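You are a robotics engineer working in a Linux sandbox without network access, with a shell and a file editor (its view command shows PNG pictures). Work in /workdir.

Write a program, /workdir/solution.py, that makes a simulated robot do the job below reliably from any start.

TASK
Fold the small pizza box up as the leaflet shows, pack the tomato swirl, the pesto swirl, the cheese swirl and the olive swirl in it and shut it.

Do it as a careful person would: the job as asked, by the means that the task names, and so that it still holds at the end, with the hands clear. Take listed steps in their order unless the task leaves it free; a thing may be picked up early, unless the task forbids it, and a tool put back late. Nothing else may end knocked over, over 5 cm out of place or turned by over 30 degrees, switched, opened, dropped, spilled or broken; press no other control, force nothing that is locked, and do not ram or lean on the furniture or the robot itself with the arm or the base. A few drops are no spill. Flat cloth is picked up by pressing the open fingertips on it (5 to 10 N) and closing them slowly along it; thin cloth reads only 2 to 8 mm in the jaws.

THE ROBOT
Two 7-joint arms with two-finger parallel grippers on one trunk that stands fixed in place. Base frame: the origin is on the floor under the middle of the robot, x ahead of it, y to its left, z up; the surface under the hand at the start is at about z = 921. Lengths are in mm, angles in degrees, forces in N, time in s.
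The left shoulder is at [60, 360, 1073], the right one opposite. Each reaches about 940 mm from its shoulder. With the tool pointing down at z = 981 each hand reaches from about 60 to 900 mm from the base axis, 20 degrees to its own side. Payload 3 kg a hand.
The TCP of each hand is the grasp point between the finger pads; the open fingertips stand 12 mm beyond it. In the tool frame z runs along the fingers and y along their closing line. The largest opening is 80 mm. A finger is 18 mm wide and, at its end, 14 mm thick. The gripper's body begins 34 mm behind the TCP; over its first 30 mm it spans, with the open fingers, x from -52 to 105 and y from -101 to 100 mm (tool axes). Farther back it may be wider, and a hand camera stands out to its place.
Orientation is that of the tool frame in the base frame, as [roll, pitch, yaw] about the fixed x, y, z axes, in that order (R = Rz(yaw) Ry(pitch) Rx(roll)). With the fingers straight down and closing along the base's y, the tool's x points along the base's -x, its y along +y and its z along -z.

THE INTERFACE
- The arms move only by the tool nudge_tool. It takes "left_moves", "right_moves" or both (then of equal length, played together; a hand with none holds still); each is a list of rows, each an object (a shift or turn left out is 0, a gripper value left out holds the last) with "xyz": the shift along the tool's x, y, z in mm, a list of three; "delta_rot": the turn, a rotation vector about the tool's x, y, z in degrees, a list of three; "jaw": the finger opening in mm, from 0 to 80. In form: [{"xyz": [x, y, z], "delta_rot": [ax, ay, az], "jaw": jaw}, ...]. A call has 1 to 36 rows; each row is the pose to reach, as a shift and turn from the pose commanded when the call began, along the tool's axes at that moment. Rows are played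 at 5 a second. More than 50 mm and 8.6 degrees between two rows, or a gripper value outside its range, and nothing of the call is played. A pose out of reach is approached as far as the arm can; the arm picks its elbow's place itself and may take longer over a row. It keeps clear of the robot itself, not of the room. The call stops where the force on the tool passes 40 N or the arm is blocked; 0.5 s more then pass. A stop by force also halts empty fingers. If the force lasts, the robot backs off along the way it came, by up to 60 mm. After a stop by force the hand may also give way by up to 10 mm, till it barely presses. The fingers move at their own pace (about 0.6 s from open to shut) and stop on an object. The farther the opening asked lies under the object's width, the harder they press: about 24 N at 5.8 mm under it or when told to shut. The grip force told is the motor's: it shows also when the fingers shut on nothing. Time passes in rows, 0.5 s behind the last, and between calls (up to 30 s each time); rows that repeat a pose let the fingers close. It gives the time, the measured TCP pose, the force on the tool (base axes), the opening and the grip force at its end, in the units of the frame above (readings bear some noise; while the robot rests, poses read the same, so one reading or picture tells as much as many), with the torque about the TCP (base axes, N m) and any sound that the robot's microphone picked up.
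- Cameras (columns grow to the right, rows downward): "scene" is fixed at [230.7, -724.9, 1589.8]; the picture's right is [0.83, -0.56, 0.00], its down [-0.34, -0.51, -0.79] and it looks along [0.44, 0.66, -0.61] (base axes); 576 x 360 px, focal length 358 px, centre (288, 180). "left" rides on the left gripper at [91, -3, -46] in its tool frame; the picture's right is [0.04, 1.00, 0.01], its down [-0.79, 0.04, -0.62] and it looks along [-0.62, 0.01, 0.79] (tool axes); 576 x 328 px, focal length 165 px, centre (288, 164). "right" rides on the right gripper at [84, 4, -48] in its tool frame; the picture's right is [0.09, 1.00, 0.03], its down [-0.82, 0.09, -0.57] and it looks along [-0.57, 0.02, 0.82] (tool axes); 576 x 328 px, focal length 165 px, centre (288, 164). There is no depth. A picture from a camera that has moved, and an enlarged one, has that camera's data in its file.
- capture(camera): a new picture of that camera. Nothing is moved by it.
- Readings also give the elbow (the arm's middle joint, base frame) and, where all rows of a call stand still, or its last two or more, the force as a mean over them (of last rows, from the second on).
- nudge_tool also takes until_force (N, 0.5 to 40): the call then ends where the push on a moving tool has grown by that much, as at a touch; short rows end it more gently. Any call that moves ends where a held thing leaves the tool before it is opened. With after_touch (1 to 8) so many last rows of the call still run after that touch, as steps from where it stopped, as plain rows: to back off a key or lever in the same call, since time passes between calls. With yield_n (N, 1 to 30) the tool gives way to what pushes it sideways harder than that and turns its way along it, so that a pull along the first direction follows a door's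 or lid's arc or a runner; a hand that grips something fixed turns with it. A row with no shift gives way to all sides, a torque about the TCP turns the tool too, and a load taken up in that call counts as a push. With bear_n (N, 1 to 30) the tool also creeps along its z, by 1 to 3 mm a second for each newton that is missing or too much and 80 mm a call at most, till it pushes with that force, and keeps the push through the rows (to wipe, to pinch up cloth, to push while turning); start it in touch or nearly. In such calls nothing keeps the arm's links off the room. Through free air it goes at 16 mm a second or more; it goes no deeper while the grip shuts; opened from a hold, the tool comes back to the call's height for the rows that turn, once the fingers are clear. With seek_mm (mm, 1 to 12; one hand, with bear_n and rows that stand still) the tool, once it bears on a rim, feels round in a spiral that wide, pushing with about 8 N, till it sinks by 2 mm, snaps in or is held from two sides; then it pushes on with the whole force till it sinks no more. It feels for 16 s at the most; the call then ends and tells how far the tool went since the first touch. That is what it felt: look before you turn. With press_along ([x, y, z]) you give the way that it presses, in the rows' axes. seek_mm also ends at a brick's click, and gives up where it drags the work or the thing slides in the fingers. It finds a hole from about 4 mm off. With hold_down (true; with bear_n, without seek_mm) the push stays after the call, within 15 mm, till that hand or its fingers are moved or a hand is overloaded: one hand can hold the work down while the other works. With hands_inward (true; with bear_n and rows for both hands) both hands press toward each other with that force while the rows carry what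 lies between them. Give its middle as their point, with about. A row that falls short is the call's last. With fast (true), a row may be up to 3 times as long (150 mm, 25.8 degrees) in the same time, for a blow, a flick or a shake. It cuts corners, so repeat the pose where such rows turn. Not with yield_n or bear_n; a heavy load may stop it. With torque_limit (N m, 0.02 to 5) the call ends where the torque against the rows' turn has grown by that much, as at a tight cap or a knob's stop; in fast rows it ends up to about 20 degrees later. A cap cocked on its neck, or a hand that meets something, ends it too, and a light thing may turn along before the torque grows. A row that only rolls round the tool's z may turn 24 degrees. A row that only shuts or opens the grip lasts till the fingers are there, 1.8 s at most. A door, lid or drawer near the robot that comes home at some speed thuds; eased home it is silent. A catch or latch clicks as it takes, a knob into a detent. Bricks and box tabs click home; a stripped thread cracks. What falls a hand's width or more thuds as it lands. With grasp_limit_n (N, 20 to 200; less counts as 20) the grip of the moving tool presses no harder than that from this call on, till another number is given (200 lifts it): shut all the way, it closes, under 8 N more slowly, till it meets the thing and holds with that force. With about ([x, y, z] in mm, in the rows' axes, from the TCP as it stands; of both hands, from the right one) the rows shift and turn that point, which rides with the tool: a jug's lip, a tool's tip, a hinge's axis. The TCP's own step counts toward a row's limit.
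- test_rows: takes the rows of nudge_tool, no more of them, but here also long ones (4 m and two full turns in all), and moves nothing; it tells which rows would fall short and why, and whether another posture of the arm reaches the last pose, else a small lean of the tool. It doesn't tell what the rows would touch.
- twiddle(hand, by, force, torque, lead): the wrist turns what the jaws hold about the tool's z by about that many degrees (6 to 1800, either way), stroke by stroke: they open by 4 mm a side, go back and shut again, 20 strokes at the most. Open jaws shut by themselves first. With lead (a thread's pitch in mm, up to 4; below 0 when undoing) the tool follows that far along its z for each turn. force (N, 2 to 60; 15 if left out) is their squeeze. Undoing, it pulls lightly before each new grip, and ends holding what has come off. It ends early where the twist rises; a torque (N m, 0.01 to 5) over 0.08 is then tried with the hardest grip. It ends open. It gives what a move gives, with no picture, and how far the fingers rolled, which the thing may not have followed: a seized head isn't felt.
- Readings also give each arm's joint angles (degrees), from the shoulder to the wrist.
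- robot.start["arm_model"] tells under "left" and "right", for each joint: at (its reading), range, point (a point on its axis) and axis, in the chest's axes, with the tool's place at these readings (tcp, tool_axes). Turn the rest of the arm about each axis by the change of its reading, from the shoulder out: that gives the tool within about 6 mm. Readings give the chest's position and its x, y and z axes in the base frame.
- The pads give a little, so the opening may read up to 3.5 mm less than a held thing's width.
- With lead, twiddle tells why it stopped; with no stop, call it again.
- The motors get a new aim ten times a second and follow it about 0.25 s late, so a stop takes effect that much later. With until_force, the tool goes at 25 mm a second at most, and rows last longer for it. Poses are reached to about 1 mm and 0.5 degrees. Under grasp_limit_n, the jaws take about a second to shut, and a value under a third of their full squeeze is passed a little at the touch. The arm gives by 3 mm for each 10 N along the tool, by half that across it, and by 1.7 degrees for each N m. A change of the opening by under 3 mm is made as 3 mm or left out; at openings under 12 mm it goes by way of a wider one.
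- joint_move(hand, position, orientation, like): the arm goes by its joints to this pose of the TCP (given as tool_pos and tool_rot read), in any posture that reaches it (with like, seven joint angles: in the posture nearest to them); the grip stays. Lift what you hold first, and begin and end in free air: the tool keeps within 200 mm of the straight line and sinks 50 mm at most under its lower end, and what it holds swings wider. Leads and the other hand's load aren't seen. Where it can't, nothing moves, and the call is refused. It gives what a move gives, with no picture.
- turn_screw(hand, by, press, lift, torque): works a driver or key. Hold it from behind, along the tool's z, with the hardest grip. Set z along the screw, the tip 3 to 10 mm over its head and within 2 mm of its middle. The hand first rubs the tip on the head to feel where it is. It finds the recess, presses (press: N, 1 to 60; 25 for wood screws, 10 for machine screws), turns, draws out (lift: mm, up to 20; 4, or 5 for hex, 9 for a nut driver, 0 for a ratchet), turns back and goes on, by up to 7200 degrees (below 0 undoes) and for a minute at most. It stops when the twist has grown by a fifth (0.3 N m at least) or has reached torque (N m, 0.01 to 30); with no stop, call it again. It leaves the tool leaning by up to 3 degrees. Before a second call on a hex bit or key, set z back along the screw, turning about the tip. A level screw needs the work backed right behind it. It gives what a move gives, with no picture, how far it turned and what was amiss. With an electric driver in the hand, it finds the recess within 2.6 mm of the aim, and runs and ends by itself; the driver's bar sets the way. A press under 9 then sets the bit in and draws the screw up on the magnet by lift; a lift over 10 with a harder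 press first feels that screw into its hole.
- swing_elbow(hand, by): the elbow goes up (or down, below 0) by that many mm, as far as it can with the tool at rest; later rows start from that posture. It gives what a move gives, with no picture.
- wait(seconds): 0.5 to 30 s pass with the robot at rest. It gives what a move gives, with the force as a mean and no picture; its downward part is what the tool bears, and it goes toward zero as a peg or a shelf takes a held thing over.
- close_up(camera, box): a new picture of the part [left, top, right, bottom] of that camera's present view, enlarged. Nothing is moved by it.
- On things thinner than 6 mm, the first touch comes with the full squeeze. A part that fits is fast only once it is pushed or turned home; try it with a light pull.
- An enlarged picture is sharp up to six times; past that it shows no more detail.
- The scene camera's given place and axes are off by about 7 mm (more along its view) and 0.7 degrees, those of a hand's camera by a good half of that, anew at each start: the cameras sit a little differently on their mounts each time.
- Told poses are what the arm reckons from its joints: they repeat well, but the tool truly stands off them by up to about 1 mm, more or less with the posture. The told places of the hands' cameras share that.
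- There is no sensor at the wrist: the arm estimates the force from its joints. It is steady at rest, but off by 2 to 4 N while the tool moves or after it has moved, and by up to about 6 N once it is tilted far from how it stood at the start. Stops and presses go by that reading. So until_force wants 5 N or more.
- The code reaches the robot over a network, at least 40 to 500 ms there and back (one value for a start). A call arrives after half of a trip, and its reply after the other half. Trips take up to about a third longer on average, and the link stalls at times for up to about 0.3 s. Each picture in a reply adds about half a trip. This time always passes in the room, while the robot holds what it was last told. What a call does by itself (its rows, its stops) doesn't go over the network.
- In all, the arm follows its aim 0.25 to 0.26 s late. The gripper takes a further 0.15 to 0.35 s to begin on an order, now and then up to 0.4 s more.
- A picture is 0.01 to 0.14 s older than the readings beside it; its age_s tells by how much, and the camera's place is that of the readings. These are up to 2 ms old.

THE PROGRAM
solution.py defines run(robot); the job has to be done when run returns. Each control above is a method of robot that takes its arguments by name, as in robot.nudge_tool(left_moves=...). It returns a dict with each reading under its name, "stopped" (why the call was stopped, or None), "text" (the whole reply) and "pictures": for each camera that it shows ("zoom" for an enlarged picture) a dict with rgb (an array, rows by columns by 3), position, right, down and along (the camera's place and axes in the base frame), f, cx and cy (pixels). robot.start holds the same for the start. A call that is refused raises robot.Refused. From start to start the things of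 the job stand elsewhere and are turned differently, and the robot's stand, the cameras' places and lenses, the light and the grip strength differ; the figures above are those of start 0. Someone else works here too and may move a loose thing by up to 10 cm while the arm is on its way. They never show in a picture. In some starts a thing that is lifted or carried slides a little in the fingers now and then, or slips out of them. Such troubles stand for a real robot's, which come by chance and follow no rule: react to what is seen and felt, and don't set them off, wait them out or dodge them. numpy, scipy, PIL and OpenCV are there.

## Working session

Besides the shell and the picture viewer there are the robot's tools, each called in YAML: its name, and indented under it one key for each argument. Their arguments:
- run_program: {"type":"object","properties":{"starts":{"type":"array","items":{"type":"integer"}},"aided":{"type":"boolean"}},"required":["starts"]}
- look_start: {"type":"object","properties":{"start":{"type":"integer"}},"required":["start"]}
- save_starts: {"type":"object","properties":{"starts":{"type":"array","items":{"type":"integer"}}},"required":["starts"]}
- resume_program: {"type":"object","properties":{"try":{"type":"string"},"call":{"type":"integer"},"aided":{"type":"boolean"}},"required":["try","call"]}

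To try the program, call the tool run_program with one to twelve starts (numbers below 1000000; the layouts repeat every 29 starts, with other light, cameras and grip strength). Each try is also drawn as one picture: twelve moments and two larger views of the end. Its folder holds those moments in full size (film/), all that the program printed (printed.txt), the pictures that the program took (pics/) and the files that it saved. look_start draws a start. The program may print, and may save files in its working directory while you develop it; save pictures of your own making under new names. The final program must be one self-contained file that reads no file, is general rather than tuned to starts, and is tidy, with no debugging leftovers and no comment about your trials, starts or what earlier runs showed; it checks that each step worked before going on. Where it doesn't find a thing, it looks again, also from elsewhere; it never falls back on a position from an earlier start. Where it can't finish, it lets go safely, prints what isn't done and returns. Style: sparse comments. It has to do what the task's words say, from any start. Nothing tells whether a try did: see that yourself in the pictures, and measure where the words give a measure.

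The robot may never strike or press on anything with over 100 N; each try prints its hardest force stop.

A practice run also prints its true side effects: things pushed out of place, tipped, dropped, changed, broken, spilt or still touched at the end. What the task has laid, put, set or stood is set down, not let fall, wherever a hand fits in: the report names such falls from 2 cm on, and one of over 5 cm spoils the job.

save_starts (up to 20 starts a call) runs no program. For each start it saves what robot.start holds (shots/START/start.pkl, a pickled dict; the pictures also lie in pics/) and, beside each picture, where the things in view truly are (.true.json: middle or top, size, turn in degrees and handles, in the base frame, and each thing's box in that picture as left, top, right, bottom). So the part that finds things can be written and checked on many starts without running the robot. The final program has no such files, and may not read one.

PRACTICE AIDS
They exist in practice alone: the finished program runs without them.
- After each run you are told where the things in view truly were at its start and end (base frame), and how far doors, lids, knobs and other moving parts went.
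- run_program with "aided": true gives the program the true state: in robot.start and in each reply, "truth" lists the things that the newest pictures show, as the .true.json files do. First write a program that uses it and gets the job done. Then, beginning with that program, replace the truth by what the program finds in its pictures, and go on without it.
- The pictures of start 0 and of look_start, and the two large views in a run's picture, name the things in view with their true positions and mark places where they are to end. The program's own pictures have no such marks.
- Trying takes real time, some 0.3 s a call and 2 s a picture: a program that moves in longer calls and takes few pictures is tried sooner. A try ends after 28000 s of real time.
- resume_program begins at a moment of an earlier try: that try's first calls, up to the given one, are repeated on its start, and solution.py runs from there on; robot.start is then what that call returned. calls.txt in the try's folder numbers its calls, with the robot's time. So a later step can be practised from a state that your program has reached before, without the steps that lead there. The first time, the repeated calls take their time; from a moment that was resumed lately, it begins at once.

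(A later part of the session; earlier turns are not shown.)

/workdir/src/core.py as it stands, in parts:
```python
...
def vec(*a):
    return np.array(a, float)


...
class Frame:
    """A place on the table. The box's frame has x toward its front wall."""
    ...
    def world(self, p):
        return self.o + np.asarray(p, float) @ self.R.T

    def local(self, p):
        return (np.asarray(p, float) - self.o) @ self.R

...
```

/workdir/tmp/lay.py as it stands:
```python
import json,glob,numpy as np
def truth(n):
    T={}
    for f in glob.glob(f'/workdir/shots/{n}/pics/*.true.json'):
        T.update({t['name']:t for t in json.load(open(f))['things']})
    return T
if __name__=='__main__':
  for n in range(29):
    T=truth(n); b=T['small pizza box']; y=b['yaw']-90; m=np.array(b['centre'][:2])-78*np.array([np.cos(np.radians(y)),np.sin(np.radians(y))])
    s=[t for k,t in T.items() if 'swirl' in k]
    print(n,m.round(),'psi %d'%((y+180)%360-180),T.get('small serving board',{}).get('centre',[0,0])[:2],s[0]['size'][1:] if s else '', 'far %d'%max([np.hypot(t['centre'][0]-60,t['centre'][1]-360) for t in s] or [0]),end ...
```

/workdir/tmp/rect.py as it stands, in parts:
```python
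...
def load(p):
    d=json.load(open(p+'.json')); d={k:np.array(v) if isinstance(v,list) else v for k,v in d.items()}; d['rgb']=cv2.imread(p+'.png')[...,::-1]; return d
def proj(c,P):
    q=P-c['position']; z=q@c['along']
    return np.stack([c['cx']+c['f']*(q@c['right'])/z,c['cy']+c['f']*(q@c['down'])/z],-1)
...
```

run_program:
  starts: [2902,2910,2915,2928,2926,2908]
  aided: true

```text
start 2902: the program ran to its end; ended at 87 s after 52 calls; force stops 0; side effects: none; picture: runs/051_start2902/film.png
truly, at the start (base frame, mm): small pizza box middle [541.0, -164.0, 921.0], turned 60.0 degrees; tomato swirl middle [739.0, 253.0, 946.0], turned 61.0 degrees; small pizza box inside top [539.0, -164.0, 923.0], turned 60.0 degrees; pesto swirl middle [694.0, 112.0, 946.0], turned 96.0 degrees; cheese swirl middle [619.0, 207.0, 946.0], turned -14.0 degrees; olive swirl middle [791.0, 175.0, 946.0], turned 92.0 degrees; small pizza box right side middle [597.0, -67.0, 921.0], turned to -0.0 degrees (shut 90.0, open 0.0); small serving board middle [704.0, 200.0, 926.0], turned -56.0 degrees; small pizza box right front ear middle [699.0, -127.0, 921.0], turned to -0.0 degrees (shut 90.0, open 0.0); small pizza box front wall middle [642.0, -223.0, 921.0], turned to -0.0 degrees (shut 90.0, open 0.0); small pizza box wall top middle [667.0, -238.0, 921.0], turned to -0.0 degrees (shut 90.0, open 0.0); small pizza box right back ear middle [496.0, -9.0, 921.0], turned to 0.0 degrees (shut 90.0, open 0.0); small pizza box inner wall middle [692.0, -252.0, 921.0], turned to 0.0 degrees (shut 90.0, open 0.0); small pizza box back wall middle [439.0, -105.0, 921.0], turned to -0.0 degrees (shut 90.0, open 0.0); small pizza box left side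 middle [484.0, -261.0, 921.0], turned to 0.0 degrees (shut 90.0, open 0.0); small pizza box left front ear middle [586.0, -320.0, 921.0], turned to -0.0 degrees (shut 90.0, open 0.0)
truly, at the end (base frame, mm): small pizza box middle [541.0, -164.0, 922.0], turned 60.0 degrees; tomato swirl middle [739.0, 253.0, 946.0], turned 61.0 degrees; small pizza box inside top [539.0, -164.0, 923.0], turned 60.0 degrees; pesto swirl middle [694.0, 112.0, 946.0], turned 96.0 degrees; cheese swirl middle [620.0, 207.0, 946.0], turned -14.0 degrees; olive swirl middle [791.0, 175.0, 946.0], turned 92.0 degrees; small serving board middle [704.0, 200.0, 926.0], turned -56.0 degrees; box leaflet middle [979.0, 196.0, 1053.0], turned -95.0 degrees; small pizza box left side middle [484.0, -261.0, 922.0], turned to 0.0 degrees (shut 90.0, open 0.0); small pizza box left front ear middle [586.0, -320.0, 922.0], turned to 0.0 degrees (shut 90.0, open 0.0); small pizza box right side middle [597.0, -68.0, 922.0], turned to 0.0 degrees (shut 90.0, open 0.0); small pizza box right front ear middle [699.0, -127.0, 922.0], turned to 0.0 degrees (shut 90.0, open 0.0); small pizza box left back ear middle [383.0, -202.0, 922.0], turned to 0.0 degrees (shut 90.0, open 0.0); pop-up socket tower middle [669.0, -572.0, 984.0], slid to 160.0 (shut 0.0, open -6.0); small pizza box right back ear middle [496.0, -9.0, 922.0], turned to 0.0 degrees (shut 90.0, open 0.0); small pizza box front wall middle [642.0, -223.0, 922.0], turned to 0.0 degrees (shut 90.0, open 0.0)
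truly, parts that move: small pizza box right side turns from 90 (shut) to 0 (open) degrees: -0 at the start, -0 to -0 on the way, 0 at the end; small pizza box right front ear turns from 90 (shut) to 0 (open) degrees: -0 at the start, -0 to -0 on the way, 0 at the end; small pizza box front wall turns from 90 (shut) to 0 (open) degrees: -0 at the start, -0 to -0 on the way, 0 at the end; small pizza box wall top turns from 90 (shut) to 0 (open) degrees: -0 at the start, -0 to -0 on the way, -0 at the end; small pizza box right back ear turns from 90 (shut) to 0 (open) degrees: 0 at the start, 0 to 0 on the way, 0 at the end; small pizza box inner wall turns from 90 (shut) to 0 (open) degrees: 0 at the start, 0 to 0 on the way, -0 at the end; small pizza box back wall turns from 90 (shut) to 0 (open) degrees: -0 at the start, -0 to -0 on the way, 0 at the end; small pizza box left side turns from 90 (shut) to 0 (open) degrees: 0 at the start, 0 to 0 on the way, 0 at the end
touch 923.3000731081065 920.0 [-0.4 -0.6 -0.5] stopped in row 13 (left hand): the force on the tool changed by as much as was asked; the commanded pose now lies on the row's line, as far along as the tool got
touch 922.9000913850357 920.0 [-1.5  1.4  0.2] stopped in row 13 (right hand): the force on the tool changed by as much as was asked; the commanded pose now lies on the row's line, as far along as the tool got
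che grip 1 49.0 open 48.1 grip 0.5 [-2.2  0.7 -0.5] None
che up 49.0 open 48.1 grip 0.1 [-1.2  0.   0. ] None
[520.0, 57.0, 1046.0] [49.0, 49.0, 25.0] [ 519.9   57.6 1053.4]
che down 49.0 open 48.1 grip 0.2 [-1.5 -0.5 -0.3] None
oli grip 1 49.0 open 48.1 grip 0.6 [-1.6 -0.2 -1. ] None
oli up 49.0 open 48.2 grip 0.7 [-0.8  0.4 -1.4] None
[690.0, 25.0, 1046.0] [49.0, 49.0, 25.0] [ 691.5   25.7 1053.1]
oli down 49.0 open 48.2 grip 0.6 [-1.5 -0.2 -0.3] None

start 2910: the program ran to its end; ended at 102 s after 53 calls; force stops 0; side effects: none; picture: runs/051_start2910/film.png
truly, at the start (base frame, mm): small pizza box middle [602.0, -62.0, 928.0], turned 116.0 degrees; tomato swirl middle [655.0, 324.0, 951.0], turned -178.0 degrees; small pizza box inside top [600.0, -63.0, 929.0], turned 116.0 degrees; pesto swirl middle [544.0, 329.0, 951.0], turned 114.0 degrees; cheese swirl middle [662.0, 225.0, 951.0], turned 16.0 degrees; olive swirl middle [536.0, 246.0, 951.0], turned 18.0 degrees; small pizza box back wall middle [497.0, -114.0, 928.0], turned to -0.0 degrees (shut 90.0, open 0.0); small pizza box left side middle [651.0, -163.0, 928.0], turned to 0.0 degrees (shut 90.0, open 0.0); small pizza box left back ear middle [547.0, -215.0, 928.0], turned to 0.0 degrees (shut 90.0, open 0.0); small pizza box right side middle [552.0, 38.0, 928.0], turned to 0.0 degrees (shut 90.0, open 0.0); small pizza box right back ear middle [447.0, -14.0, 928.0], turned to 0.0 degrees (shut 90.0, open 0.0); small pizza box front wall middle [707.0, -11.0, 928.0], turned to -0.0 degrees (shut 90.0, open 0.0); small pizza box lid middle [396.0, -164.0, 928.0], turned to 0.0 degrees (shut 90.0, open 0.0); small pizza box left lid wing middle [438.0, -257.0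, 928.0], turned to 0.0 degrees (shut 90.0, open 0.0); small pizza box left front ear middle [757.0, -111.0, 928.0], turned to -0.0 degrees (shut 90.0, open 0.0); small pizza box wall top middle [733.0, 2.0, 928.0], turned to -0.0 degrees (shut 90.0, open 0.0)
truly, at the end (base frame, mm): small pizza box middle [602.0, -63.0, 928.0], turned 116.0 degrees; tomato swirl middle [655.0, 324.0, 951.0], turned -178.0 degrees; small pizza box inside top [600.0, -63.0, 929.0], turned 116.0 degrees; pesto swirl middle [544.0, 329.0, 951.0], turned 114.0 degrees; cheese swirl middle [661.0, 225.0, 951.0], turned 16.0 degrees; olive swirl middle [536.0, 247.0, 951.0], turned 18.0 degrees; small serving board middle [611.0, 283.0, 933.0], turned 75.0 degrees; small pizza box right front ear middle [657.0, 90.0, 928.0], turned to 0.0 degrees (shut 90.0, open 0.0); box leaflet middle [908.0, 239.0, 1059.0], turned -98.0 degrees; small pizza box right side middle [552.0, 38.0, 928.0], turned to 0.0 degrees (shut 90.0, open 0.0); small pizza box inner wall middle [758.0, 15.0, 928.0], turned to -0.0 degrees (shut 90.0, open 0.0); small pizza box wall top middle [733.0, 2.0, 928.0], turned to -0.0 degrees (shut 90.0, open 0.0); small pizza box front wall middle [707.0, -11.0, 928.0], turned to 0.0 degrees (shut 90.0, open 0.0); small pizza box left lid wing middle [438.0, -257.0, 928.0], turned to 0.0 degrees (shut 90.0, open 0.0); pop-up socket tower middle [696.0, -492.0, 990.0], slid to 160.0 (shut 0.0, open -6.0); small pizza box right back ear middle [447.0, -14.0, 928.0], turned to 0.0 degrees (shut 90.0, open 0.0)
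truly, parts that move: small pizza box back wall turns from 90 (shut) to 0 (open) degrees: -0 at the start, -0 to -0 on the way, -0 at the end; small pizza box left side turns from 90 (shut) to 0 (open) degrees: 0 at the start, 0 to 0 on the way, 0 at the end; small pizza box left back ear turns from 90 (shut) to 0 (open) degrees: 0 at the start, 0 to 0 on the way, 0 at the end; small pizza box right side turns from 90 (shut) to 0 (open) degrees: 0 at the start, 0 to 0 on the way, 0 at the end; small pizza box right back ear turns from 90 (shut) to 0 (open) degrees: 0 at the start, 0 to 0 on the way, 0 at the end; small pizza box front wall turns from 90 (shut) to 0 (open) degrees: -0 at the start, -0 to -0 on the way, 0 at the end; small pizza box lid turns from 90 (shut) to 0 (open) degrees: 0 at the start, 0 to 0 on the way, 0 at the end; small pizza box left lid wing turns from 90 (shut) to 0 (open) degrees: 0 at the start, 0 to 0 on the way, 0 at the end
touch 929.3000913850357 926.0 [1.2 0.4 3.4] stopped in row 13 (left hand): the force on the tool changed by as much as was asked; the commanded pose now lies on the row's line, as far along as the tool got
touch 929.8000182770405 926.0 [-0.1  0.8  0.7] stopped in row 13 (right hand): the force on the tool changed by as much as was asked; the commanded pose now lies on the row's line, as far along as the tool got
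oli grip 3 53.0 open 48.8 grip 1.3 [1.  0.  1.6] None
oli up 53.0 open 48.8 grip 1.3 [2.1 0.3 1.3] None
[436.0, 96.0, 1052.0] [53.0, 53.0, 25.0] [ 436.   96. 1060.]
oli down 53.0 open 48.8 grip 1.3 [ 0.9 -0.4  2.5] None
che grip 3 53.0 open 50.0 grip 0.5 [ 1.8 -0.6  2. ] stopped in row 6 (left hand): the held thing left the tool; the commanded pose is now the measured one
che up 53.0 open 50.0 grip 0.5 [ 1.6 -0.3  0.6] None
[561.0, 75.0, 1052.0] [53.0, 53.0, 25.0] [ 561.1   75.1 1059.8]
che down 53.0 open 50.0 grip 1.3 [ 1.  -0.8  2.3] None

start 2915: the program ran to its end; ended at 12 s after 12 calls; force stops 0; side effects: bm yoke on the floor; picture: runs/051_start2915/film.png
truly, at the start (base frame, mm): small pizza box middle [652.0, -165.0, 923.0], turned 55.0 degrees; tomato swirl middle [617.0, 194.0, 946.0], turned 0.0 degrees; small pizza box inside top [651.0, -164.0, 925.0], turned 55.0 degrees; pesto swirl middle [671.0, 247.0, 946.0], turned -160.0 degrees; cheese swirl middle [572.0, 295.0, 946.0], turned 114.0 degrees; olive swirl middle [671.0, 350.0, 946.0], turned 131.0 degrees; small pizza box right side middle [717.0, -74.0, 923.0], turned to 0.0 degrees (shut 90.0, open 0.0); small pizza box right back ear middle [621.0, -7.0, 923.0], turned to 0.0 degrees (shut 90.0, open 0.0); small pizza box back wall middle [556.0, -98.0, 923.0], turned to -0.0 degrees (shut 90.0, open 0.0); small pizza box right front ear middle [813.0, -142.0, 923.0], turned to -0.0 degrees (shut 90.0, open 0.0); small pizza box front wall middle [748.0, -233.0, 923.0], turned to -0.0 degrees (shut 90.0, open 0.0); small pizza box left side middle [587.0, -257.0, 923.0], turned to 0.0 degrees (shut 90.0, open 0.0); small pizza box left back ear middle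 [492.0, -190.0, 923.0], turned to 0.0 degrees (shut 90.0, open 0.0); small pizza box wall top middle [771.0, -250.0, 923.0], turned to -0.0 degrees (shut 90.0, open 0.0); small pizza box right lid wing middle [521.0, 52.0, 923.0], turned to 0.0 degrees (shut 90.0, open 0.0); small pizza box lid middle [465.0, -33.0, 923.0], turned to 0.0 degrees (shut 90.0, open 0.0)
truly, at the end (base frame, mm): small pizza box middle [652.0, -165.0, 923.0], turned 55.0 degrees; tomato swirl middle [617.0, 194.0, 946.0], turned 0.0 degrees; small pizza box inside top [651.0, -164.0, 925.0], turned 55.0 degrees; pesto swirl middle [671.0, 247.0, 946.0], turned -160.0 degrees; cheese swirl middle [572.0, 295.0, 946.0], turned 114.0 degrees; olive swirl middle [671.0, 350.0, 946.0], turned 131.0 degrees; small pizza box back wall middle [556.0, -98.0, 923.0], turned to -0.0 degrees (shut 90.0, open 0.0); small pizza box left back ear middle [492.0, -190.0, 923.0], turned to 0.0 degrees (shut 90.0, open 0.0); small pizza box right back ear middle [621.0, -7.0, 923.0], turned to 0.0 degrees (shut 90.0, open 0.0); small pizza box left side middle [587.0, -257.0, 923.0], turned to 0.0 degrees (shut 90.0, open 0.0); small pizza box right side middle [717.0, -74.0, 923.0], turned to 0.0 degrees (shut 90.0, open 0.0); small pizza box lid middle [465.0, -33.0, 923.0], turned to 0.0 degrees (shut 90.0, open 0.0); small pizza box front wall middle [748.0, -233.0, 923.0], turned to -0.0 degrees (shut 90.0, open 0.0); small pizza box left lid wing middle [403.0, -114.0, 923.0], turned to 0.0 degrees (shut 90.0, open 0.0); small pizza box right lid wing middle [521.0, 52.0, 923.0], turned to 0.0 degrees (shut 90.0, open 0.0); small pizza box wall top middle [771.0, -250.0, 923.0], turned to -0.0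 degrees (shut 90.0, open 0.0)
truly, parts that move: small pizza box right side turns from 90 (shut) to 0 (open) degrees: 0 at the start, 0 to 0 on the way, 0 at the end; small pizza box right back ear turns from 90 (shut) to 0 (open) degrees: 0 at the start, 0 to 0 on the way, 0 at the end; small pizza box back wall turns from 90 (shut) to 0 (open) degrees: -0 at the start, -0 to -0 on the way, -0 at the end; small pizza box right front ear turns from 90 (shut) to 0 (open) degrees: -0 at the start, -0 to -0 on the way, -0 at the end; small pizza box front wall turns from 90 (shut) to 0 (open) degrees: -0 at the start, -0 to -0 on the way, -0 at the end; small pizza box left side turns from 90 (shut) to 0 (open) degrees: 0 at the start, 0 to 0 on the way, 0 at the end; small pizza box left back ear turns from 90 (shut) to 0 (open) degrees: 0 at the start, 0 to 0 on the way, 0 at the end; small pizza box wall top turns from 90 (shut) to 0 (open) degrees: -0 at the start, -0 to -0 on the way, -0 at the end
FAILED the left hand fell short of its posetime_s: 12.1
left_tool_pos: [601.4, -130.3, 1123.8]
left_tool_rot: [176.8, -6.1, 165.8]
left_force: [-1.9, 0.3, -0
  fail  | l [-62.9  -0.4 189.9] F [-1.7 -0.9 -0.1] | r [  46.1 -414.1  266.2] F [-1.6 -1.1 -0.6]
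## fail 12.1 [652.0, -165.0, 923.0] 55.0 
left_joint angles: [36.2, 54.7, 21.0, 26.3, -16.8, 107.3, 31.2]
left_elbow: [287.0, 158.2, 1193.0]
left hand out of reach, approached as far as the arm can: row 10 (row 10: the arm is stretched; short by 8.0 mm and 7.0 degrees)
right_joint angles: [2.8, -26.4, -21.3, 124.5, -9.5, 80.4, -14.6]
right_elbow: [-10.0, -393.0, 1390.0]

start 2928: the program ran to its end; ended at 99 s after 52 calls; force stops 0; side effects: none; picture: runs/051_start2928/film.png
truly, at the start (base frame, mm): small pizza box middle [542.0, -102.0, 923.0], turned 106.0 degrees; tomato swirl middle [732.0, 317.0, 947.0], turned -141.0 degrees; small pizza box inside top [541.0, -103.0, 925.0], turned 106.0 degrees; pesto swirl middle [725.0, 231.0, 947.0], turned 147.0 degrees; cheese swirl middle [652.0, 239.0, 947.0], turned -136.0 degrees; olive swirl middle [651.0, 321.0, 947.0], turned 46.0 degrees; small pizza box left side middle [574.0, -210.0, 923.0], turned to -0.0 degrees (shut 90.0, open 0.0); small pizza box left front ear middle [687.0, -177.0, 923.0], turned to -0.0 degrees (shut 90.0, open 0.0); small pizza box front wall middle [655.0, -69.0, 923.0], turned to -0.0 degrees (shut 90.0, open 0.0); small serving board middle [690.0, 296.0, 928.0], turned 87.0 degrees; small pizza box wall top middle [683.0, -61.0, 923.0], turned to -0.0 degrees (shut 90.0, open 0.0); small pizza box inner wall middle [710.0, -53.0, 923.0], turned to 0.0 degrees (shut 90.0, open 0.0); small pizza box left back ear middle [462.0, -243.0, 923.0], turned to 0.0 degrees (shut 90.0, open 0.0); small pizza box back wall middle [430.0, -135.0, 923.0], turned to -0.0 degrees (shut 90.0, open 0.0); small pizza box right side middle [511.0, 5.0, 923.0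], turned to 0.0 degrees (shut 90.0, open 0.0); small pizza box right front ear middle [623.0, 38.0, 923.0], turned to -0.0 degrees (shut 90.0, open 0.0)
truly, at the end (base frame, mm): small pizza box middle [543.0, -103.0, 924.0], turned 106.0 degrees; tomato swirl middle [733.0, 317.0, 947.0], turned -141.0 degrees; small pizza box inside top [541.0, -103.0, 925.0], turned 106.0 degrees; pesto swirl middle [725.0, 231.0, 947.0], turned 147.0 degrees; cheese swirl middle [652.0, 239.0, 947.0], turned -136.0 degrees; olive swirl middle [651.0, 321.0, 947.0], turned 45.0 degrees; small serving board middle [690.0, 296.0, 928.0], turned 87.0 degrees; box leaflet middle [985.0, 238.0, 1055.0], turned -94.0 degrees; small pizza box right front ear middle [624.0, 38.0, 924.0], turned to 0.0 degrees (shut 90.0, open 0.0); small pizza box left back ear middle [462.0, -243.0, 924.0], turned to 0.0 degrees (shut 90.0, open 0.0); small pizza box left lid wing middle [348.0, -266.0, 924.0], turned to 0.0 degrees (shut 90.0, open 0.0); pop-up socket tower middle [712.0, -498.0, 986.0], slid to 160.0 (shut 0.0, open -6.0); small pizza box left side middle [574.0, -210.0, 924.0], turned to 0.0 degrees (shut 90.0, open 0.0); small pizza box back wall middle [430.0, -136.0, 924.0], turned to 0.0 degrees (shut 90.0, open 0.0); small pizza box lid middle [323.0, -167.0, 924.0], turned to -0.0 degrees (shut 90.0, open 0.0); small pizza box inner wall middle [710.0, -53.0, 924.0], turned to -0.0 degrees (shut 90.0, open 0.0)
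truly, parts that move: small pizza box left side turns from 90 (shut) to 0 (open) degrees: -0 at the start, -0 to -0 on the way, 0 at the end; small pizza box left front ear turns from 90 (shut) to 0 (open) degrees: -0 at the start, -0 to -0 on the way, -0 at the end; small pizza box front wall turns from 90 (shut) to 0 (open) degrees: -0 at the start, -0 to -0 on the way, 0 at the end; small pizza box wall top turns from 90 (shut) to 0 (open) degrees: -0 at the start, -0 to -0 on the way, -0 at the end; small pizza box inner wall turns from 90 (shut) to 0 (open) degrees: 0 at the start, 0 to 0 on the way, -0 at the end; small pizza box left back ear turns from 90 (shut) to 0 (open) degrees: 0 at the start, 0 to 0 on the way, 0 at the end; small pizza box back wall turns from 90 (shut) to 0 (open) degrees: -0 at the start, -0 to -0 on the way, 0 at the end; small pizza box right side turns from 90 (shut) to 0 (open) degrees: 0 at the start, 0 to 0 on the way, 0 at the end
touch 925.50045692323 922.0 [-0.1  0.1  1.3] stopped in row 12 (left hand): the force on the tool changed by as much as was asked; the commanded pose now lies on the row's line, as far along as the tool got
touch 925.2000913850358 922.0 [0.4 0.  1.1] stopped in row 12 (right hand): the force on the tool changed by as much as was asked; the commanded pose now lies on the row's line, as far along as the tool got
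oli grip 6 54.0 open 48.5 grip 1.1 [ 0.1  0.7 -0.4] None
oli up 54.0 open 48.5 grip 2.1 [-0.1 -0.4 -0.2] None
[551.0, 171.0, 1048.0] [54.0, 54.0, 25.0] [ 550.5  171.3 1055.6]
oli down 54.0 open 48.5 grip 1.8 [ 1.7 -0.1 -0.1] None
tom grip 6 54.0 open 48.1 grip 1.1 [-0.3 -0.9 -0.6] stopped in row 6 (left hand): the held thing left the tool; the commanded pose is now the measured one
tom up 54.0 open 48.1 grip 1.6 [-0.5 -0.9  0.8] None
[632.0, 167.0, 1048.0] [54.0, 54.0, 25.0] [ 632.   167.1 1055.7]
tom down 54.0 open 48.1 grip 1.9 [-0.6 -0.1 -0.2] None

start 2926: the program ran to its end; ended at 10 s after 10 calls; force stops 0; side effects: none; picture: runs/051_start2926/film.png
truly, at the start (base frame, mm): small pizza box middle [706.0, -223.0, 919.0], turned 60.0 degrees; tomato swirl middle [759.0, 195.0, 940.0], turned -152.0 degrees; small pizza box inside top [704.0, -222.0, 920.0], turned 60.0 degrees; pesto swirl middle [742.0, 268.0, 940.0], turned -112.0 degrees; cheese swirl middle [852.0, 218.0, 940.0], turned -30.0 degrees; olive swirl middle [851.0, 287.0, 940.0], turned -65.0 degrees; small pizza box lid middle [507.0, -110.0, 919.0], turned to 0.0 degrees (shut 90.0, open 0.0); small pizza box back wall middle [604.0, -165.0, 919.0], turned to -0.0 degrees (shut 90.0, open 0.0); small pizza box right lid wing middle [554.0, -20.0, 919.0], turned to 0.0 degrees (shut 90.0, open 0.0); small pizza box right back ear middle [660.0, -68.0, 919.0], turned to 0.0 degrees (shut 90.0, open 0.0); small pizza box left lid wing middle [453.0, -197.0, 919.0], turned to 0.0 degrees (shut 90.0, open 0.0); small pizza box left back ear middle [549.0, -263.0, 919.0], turned to 0.0 degrees (shut 90.0, open 0.0); small pizza box lid flap middle [413.0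, -57.0, 919.0], turned to 0.0 degrees (shut 90.0, open 0.0); small pizza box right side middle [761.0, -126.0, 919.0], turned to 0.0 degrees (shut 90.0, open 0.0); small pizza box left side middle [650.0, -321.0, 919.0], turned to 0.0 degrees (shut 90.0, open 0.0); small serving board middle [785.0, 254.0, 923.0], turned -82.0 degrees
truly, at the end (base frame, mm): small pizza box middle [706.0, -223.0, 919.0], turned 60.0 degrees; tomato swirl middle [759.0, 195.0, 940.0], turned -152.0 degrees; small pizza box inside top [704.0, -222.0, 920.0], turned 60.0 degrees; pesto swirl middle [742.0, 268.0, 940.0], turned -112.0 degrees; cheese swirl middle [852.0, 218.0, 940.0], turned -30.0 degrees; olive swirl middle [851.0, 287.0, 940.0], turned -65.0 degrees; small pizza box back wall middle [604.0, -165.0, 919.0], turned to -0.0 degrees (shut 90.0, open 0.0); small pizza box right back ear middle [660.0, -68.0, 919.0], turned to 0.0 degrees (shut 90.0, open 0.0); small pizza box right side middle [761.0, -126.0, 919.0], turned to 0.0 degrees (shut 90.0, open 0.0); small pizza box left back ear middle [549.0, -263.0, 919.0], turned to 0.0 degrees (shut 90.0, open 0.0); small pizza box lid middle [507.0, -110.0, 919.0], turned to 0.0 degrees (shut 90.0, open 0.0); small pizza box right lid wing middle [554.0, -20.0, 919.0], turned to 0.0 degrees (shut 90.0, open 0.0); small pizza box left side middle [650.0, -321.0, 919.0], turned to 0.0 degrees (shut 90.0, open 0.0); small pizza box left lid wing middle [453.0, -197.0, 919.0], turned to 0.0 degrees (shut 90.0, open 0.0); small pizza box front wall middle [808.0, -281.0, 919.0], turned to -0.0 degrees (shut 90.0, open 0.0); small pizza box right front ear middle [863.0, -184.0, 919.0], turned to -0.0 degrees (shut 90.0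, open 0.0)
truly, parts that move: small pizza box lid turns from 90 (shut) to 0 (open) degrees: 0 at the start, 0 to 0 on the way, 0 at the end; small pizza box back wall turns from 90 (shut) to 0 (open) degrees: -0 at the start, -0 to -0 on the way, -0 at the end; small pizza box right lid wing turns from 90 (shut) to 0 (open) degrees: 0 at the start, 0 to 0 on the way, 0 at the end; small pizza box right back ear turns from 90 (shut) to 0 (open) degrees: 0 at the start, 0 to 0 on the way, 0 at the end; small pizza box left lid wing turns from 90 (shut) to 0 (open) degrees: 0 at the start, 0 to 0 on the way, 0 at the end; small pizza box left back ear turns from 90 (shut) to 0 (open) degrees: 0 at the start, 0 to 0 on the way, 0 at the end; small pizza box lid flap turns from 90 (shut) to 0 (open) degrees: 0 at the start, 0 to 0 on the way, 0 at the end; small pizza box right side turns from 90 (shut) to 0 (open) degrees: 0 at the start, 0 to 0 on the way, 0 at the end
FAILED the left hand fell short of its posetime_s: 9.6
left_tool_pos: [641.1, -157.5, 1072.6]
left_tool_rot: [-179.7, 0.3, -137.9]
left_force: [-0.5, 0.5, 0.
  fail  | l [-88.7  25.1 143.6] F [-0.7  0.2  0. ] | r [ -38.9 -448.6  271.6] F [0.1 1.5 0.5]
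## fail 9.6 [706.0, -223.0, 919.0] 60.0 
left_joint angles: [37.8, 59.7, 14.6, 25.7, -12.8, 95.0, 86.2]
left_elbow: [295.0, 152.1, 1164.1]
left hand out of reach, approached as far as the arm can: row 11 (row 11: the arm is stretched; short by 42.0 mm and 5.0 degrees)
right_joint angles: [1.3, -22.0, -26.9, 119.9, -10.0, 79.9, -22.3]
right_elbow: [10.0, -399.1, 1394.0]

start 2908: the program ran to its end; ended at 98 s after 54 calls; force stops 2, the hardest at 132 N; side effects: swirl tomato broken; swirl pesto broken; picture: runs/051_start2908/film.png
truly, at the start (base frame, mm): small pizza box middle [616.0, -24.0, 936.0], turned 164.0 degrees; tomato swirl middle [637.0, 266.0, 958.0], turned -58.0 degrees; small pizza box inside top [615.0, -26.0, 937.0], turned 164.0 degrees; pesto swirl middle [778.0, 280.0, 958.0], turned -78.0 degrees; cheese swirl middle [641.0, 376.0, 958.0], turned 34.0 degrees; olive swirl middle [730.0, 376.0, 958.0], turned -165.0 degrees; small pizza box right back ear middle [476.0, -105.0, 936.0], turned to 0.0 degrees (shut 90.0, open 0.0); small pizza box back wall middle [584.0, -137.0, 936.0], turned to -0.0 degrees (shut 90.0, open 0.0); small pizza box right side middle [508.0, 7.0, 936.0], turned to 0.0 degrees (shut 90.0, open 0.0); small pizza box right lid wing middle [454.0, -220.0, 936.0], turned to 0.0 degrees (shut 90.0, open 0.0); small pizza box lid middle [553.0, -244.0, 936.0], turned to 0.0 degrees (shut 90.0, open 0.0); small pizza box left back ear middle [691.0, -167.0, 936.0], turned to 0.0 degrees (shut 90.0, open 0.0); small pizza box left side middle [724.0, -55.0, 936.0], turned to 0.0 degrees (shut 90.0, open 0.0); small pizza box left lid wing middle [650.0, -276.0, 936.0], turned to 0.0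 degrees (shut 90.0, open 0.0); small pizza box right front ear middle [541.0, 120.0, 936.0], turned to -0.0 degrees (shut 90.0, open 0.0); small pizza box front wall middle [648.0, 89.0, 936.0], turned to -0.0 degrees (shut 90.0, open 0.0)
truly, at the end (base frame, mm): small pizza box middle [616.0, -24.0, 936.0], turned 164.0 degrees; tomato swirl middle [638.0, 265.0, 956.0], turned -63.0 degrees; small pizza box inside top [615.0, -26.0, 937.0], turned 164.0 degrees; pesto swirl middle [778.0, 270.0, 958.0], turned -81.0 degrees; cheese swirl middle [641.0, 376.0, 958.0], turned 34.0 degrees; olive swirl middle [730.0, 376.0, 958.0], turned -165.0 degrees; small serving board middle [707.0, 317.0, 940.0], turned 96.0 degrees; small pizza box inner wall middle [664.0, 144.0, 936.0], turned to -0.0 degrees (shut 90.0, open 0.0); small pizza box wall top middle [656.0, 116.0, 936.0], turned to -0.0 degrees (shut 90.0, open 0.0); small pizza box left front ear middle [756.0, 58.0, 936.0], turned to 0.0 degrees (shut 90.0, open 0.0); small pizza box front wall middle [648.0, 89.0, 936.0], turned to 0.0 degrees (shut 90.0, open 0.0); small pizza box lid flap middle [523.0, -348.0, 936.0], turned to 0.0 degrees (shut 90.0, open 0.0); box leaflet middle [1052.0, 179.0, 1067.0], turned -86.0 degrees; small pizza box right front ear middle [541.0, 120.0, 936.0], turned to 0.0 degrees (shut 90.0, open 0.0); small pizza box right lid wing middle [454.0, -220.0, 936.0], turned to 0.0 degrees (shut 90.0, open 0.0); small pizza box lid middle [553.0, -244.0, 936.0], turned to 0.0 degrees (shut 90.0, open 0.0)
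truly, parts that move: small pizza box right back ear turns from 90 (shut) to 0 (open) degrees: 0 at the start, 0 to 0 on the way, 0 at the end; small pizza box back wall turns from 90 (shut) to 0 (open) degrees: -0 at the start, -0 to -0 on the way, -0 at the end; small pizza box right side turns from 90 (shut) to 0 (open) degrees: 0 at the start, 0 to 0 on the way, 0 at the end; small pizza box right lid wing turns from 90 (shut) to 0 (open) degrees: 0 at the start, 0 to 0 on the way, 0 at the end; small pizza box lid turns from 90 (shut) to 0 (open) degrees: 0 at the start, 0 to 0 on the way, 0 at the end; small pizza box left back ear turns from 90 (shut) to 0 (open) degrees: 0 at the start, 0 to 0 on the way, 0 at the end; small pizza box left side turns from 90 (shut) to 0 (open) degrees: 0 at the start, 0 to 0 on the way, 0 at the end; small pizza box left lid wing turns from 90 (shut) to 0 (open) degrees: 0 at the start, 0 to 0 on the way, 0 at the end
touch 938.4000365540533 934.0 [0.4 2.2 0.6] stopped in row 13 (left hand): the force on the tool changed by as much as was asked; the commanded pose now lies on the row's line, as far along as the tool got
touch 938.4000182770405 934.0 [-0.4  0.3  0.4] stopped in row 13 (right hand): the force on the tool changed by as much as was asked; the commanded pose now lies on the row's line, as far along as the tool got
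tom grip 20 56.0 open 36.0 grip 17.5 [-1.5 -0.2  0.1] None
tom up 56.0 open 0.0 grip 26.7 [-0.1  2.2  0.6] None
[637.0, 265.0, 958.0] [56.0, 56.0, 24.0] [ 535.9  116.1 1067. ]
tom down 56.0 open 0.0 grip 26.2 [1.  2.  0.6] stopped in row 8 (left hand): the force on the tool passed its limit at 132 N (the readings are from after the stop); the commanded pose is now the measured one
pes grip 20 56.0 open 41.3 grip 12.4 [0.  0.6 0.9] None
pes up 56.0 open 0.0 grip 26.4 [-0.4  2.3  0. ] None
[778.0, 280.0, 958.0] [56.0, 56.0, 24.0] [ 677.8  129.8 1066.7]
pes down 56.0 open 0.0 grip 26.6 [-0.8  1.4 -0.5] stopped in row 8 (left hand): the force on the tool passed its limit at 62 N (the readings are from after the stop); the commanded pose is now the measured one
```

```bash
cd /workdir
cat > tmp/c1.py <<'E'
import sys,pickle; sys.path.insert(0,'tmp')
from lay import truth
exec(open('src/core.py').read())
from rect import proj
for n in range(0,29):
    T=truth(n); b=T['small pizza box']; F=Frame(b['centre'],b['yaw']-90); st=pickle.load(open(f'shots/{n}/start.pkl','rb')); out=[]
    for cam in ('scene','right','left'):
        c=st['pictures'][cam]; c={k:np.array(v) for k,v in c.items()}; I=cv2.GaussianBlur(c['rgb'].astype(np.float32),(0,0),1)
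        S=np.log((I[...,0]+I[...,1]+20)/2/(I[...,2]+10))
        def samp(P):
            P=P[(P-c['position'])@c['along']>50]; u=proj(c,P).astype(int); u=u[(u[:,0]>=0)&(u[:,0]<576)&(u[:,1]>=0)&(u[:,1]<(360 if cam=='scene' else 200))]; return S[u[:,1],u[:,0]],I[u[:,1],u[:,0],1]
        r=np.random.rand(2000,3); a,ai=samp(F.world((r-.5)*(450,150,0)-(78,0,0)))
        P=vec(400,-450,b['centre'][2])+r*(500,900,0); L=F.local(P); t,ti=samp(P[(abs(L[:,1])>150)|(abs(L[:,0]+78)>300)])
        out.append('t %.2f+%.2f (%3d)'%(np.median(t),np.percentile(t,90)-np.median(t),np.median(ti))+(' d %.2f'%(np.percentile(a,60)-np.median(t)) if len(a)>100 else '       '))
    if n%2==0: print(n,*out,sep=' | ')
E
python3 tmp/c1.py
```

```text
0 | t 0.02+0.04 (168) d 0.26 | t 0.08+0.04 (147) d 0.31 | t 0.07+0.03 (146) d 0.26
2 | t 0.13+0.05 (143) d 0.31 | t 0.08+0.05 (191) d 0.29 | t 0.07+0.04 (130) d 0.31
4 | t 0.03+0.05 (153) d 0.28 | t -0.03+0.32 (128) d 0.30 | t 0.06+0.04 (123) d 0.26
6 | t 0.10+0.31 (161) d 0.33 | t 0.19+0.34 (146) d 0.34 | t 0.12+0.28 (150) d 0.33
8 | t 0.07+0.06 (112) d 0.32 | t 0.10+0.07 (123) d 0.31 | t -0.01+0.04 (139) d 0.30
10 | t 0.17+0.08 (141) d 0.38 | t 0.12+0.08 (137) d 0.37 | t 0.19+0.05 (128) d 0.30
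12 | t 0.14+0.07 (156) d 0.30 | t 0.16+0.05 (137) d 0.26 | t 0.22+0.06 (126) d 0.29
14 | t 0.04+0.06 (142) d 0.31 | t 0.07+0.04 (119) d 0.29 | t -0.02+0.13 (136) d 0.31
16 | t 0.25+0.06 (170) d 0.30 | t 0.16+0.06 (151) d 0.28 | t 0.12+0.04 (156) d 0.25
18 | t 0.03+0.03 (126) d 0.28 | t -0.05+0.04 (156) d 0.28 | t -0.01+0.03 (122) d 0.28
20 | t 0.11+0.07 (156) d 0.32 | t 0.12+0.52 (142) d 0.32 | t 0.19+0.05 (134) d 0.31
22 | t 0.04+0.04 (141) d 0.33 | t -0.01+0.04 (130) d 0.27 | t 0.06+0.02 (149) d 0.28
24 | t 0.12+0.04 (159) d 0.33 | t 0.07+0.04 (162) d 0.33 | t 0.12+0.05 (168) d 0.29
26 | t 0.11+0.04 (144) d 0.24 | t 0.14+0.03 (134) d 0.22 | t 0.17+0.04 (140) d 0.24
28 | t 0.18+0.06 (147) d 0.32 | t 0.19+0.06 (151) d 0.26 | t 0.09+0.05 (142) d 0.28
```

```bash
cd /workdir && python3 - <<'E'
import pickle,cv2,numpy as np
ims=[]
for n,sel in ((2928,[0,2]),(2902,[1,3])):
    D=[d for d in pickle.load(open(f'runs/051_start{n}/views.pkl','rb')) if d[0]=='swirl']
    for i in sel:
        if i<3: ims.append(D[i][2]['rgb'][...,::-1])
import glob
ims.append(cv2.imread(sorted(glob.glob('runs/051_start2902/pics/*left.png'))[-1]))
cv2.imwrite('tmp/a.png',cv2.resize(np.vstack([np.hstack(ims[:2]),np.hstack(ims[2:])]),None,fx=1.2,fy=1.2))
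print(D[0][2].keys()); print([ (k,t) for k,t in D[0][4].items() if 'leaf' in k or 'tower' in k])
E
```

```text
dict_keys(['position', 'right', 'down', 'along', 'f', 'cx', 'cy', 'age_s', 'rgb'])
[('box leaflet', {'name': 'box leaflet', 'centre': [979.0, 196.0, 1053.0], 'size': [420.0, 193.0, 265.0], 'yaw': -95.0, 'tilt': 0, 'foot_top_z': [920.0, 1185.0]}), ('pop-up socket tower', {'name': 'pop-up socket tower', 'centre': [669.0, -572.0, 984.0], 'handles': [[669.0, -572.0, 1083.0]], 'moves': 'slides', 'axis': [0.0, 0.0, 1.0], 'now': 160.0, 'shut_open': [0.0, -6.0]})]
```

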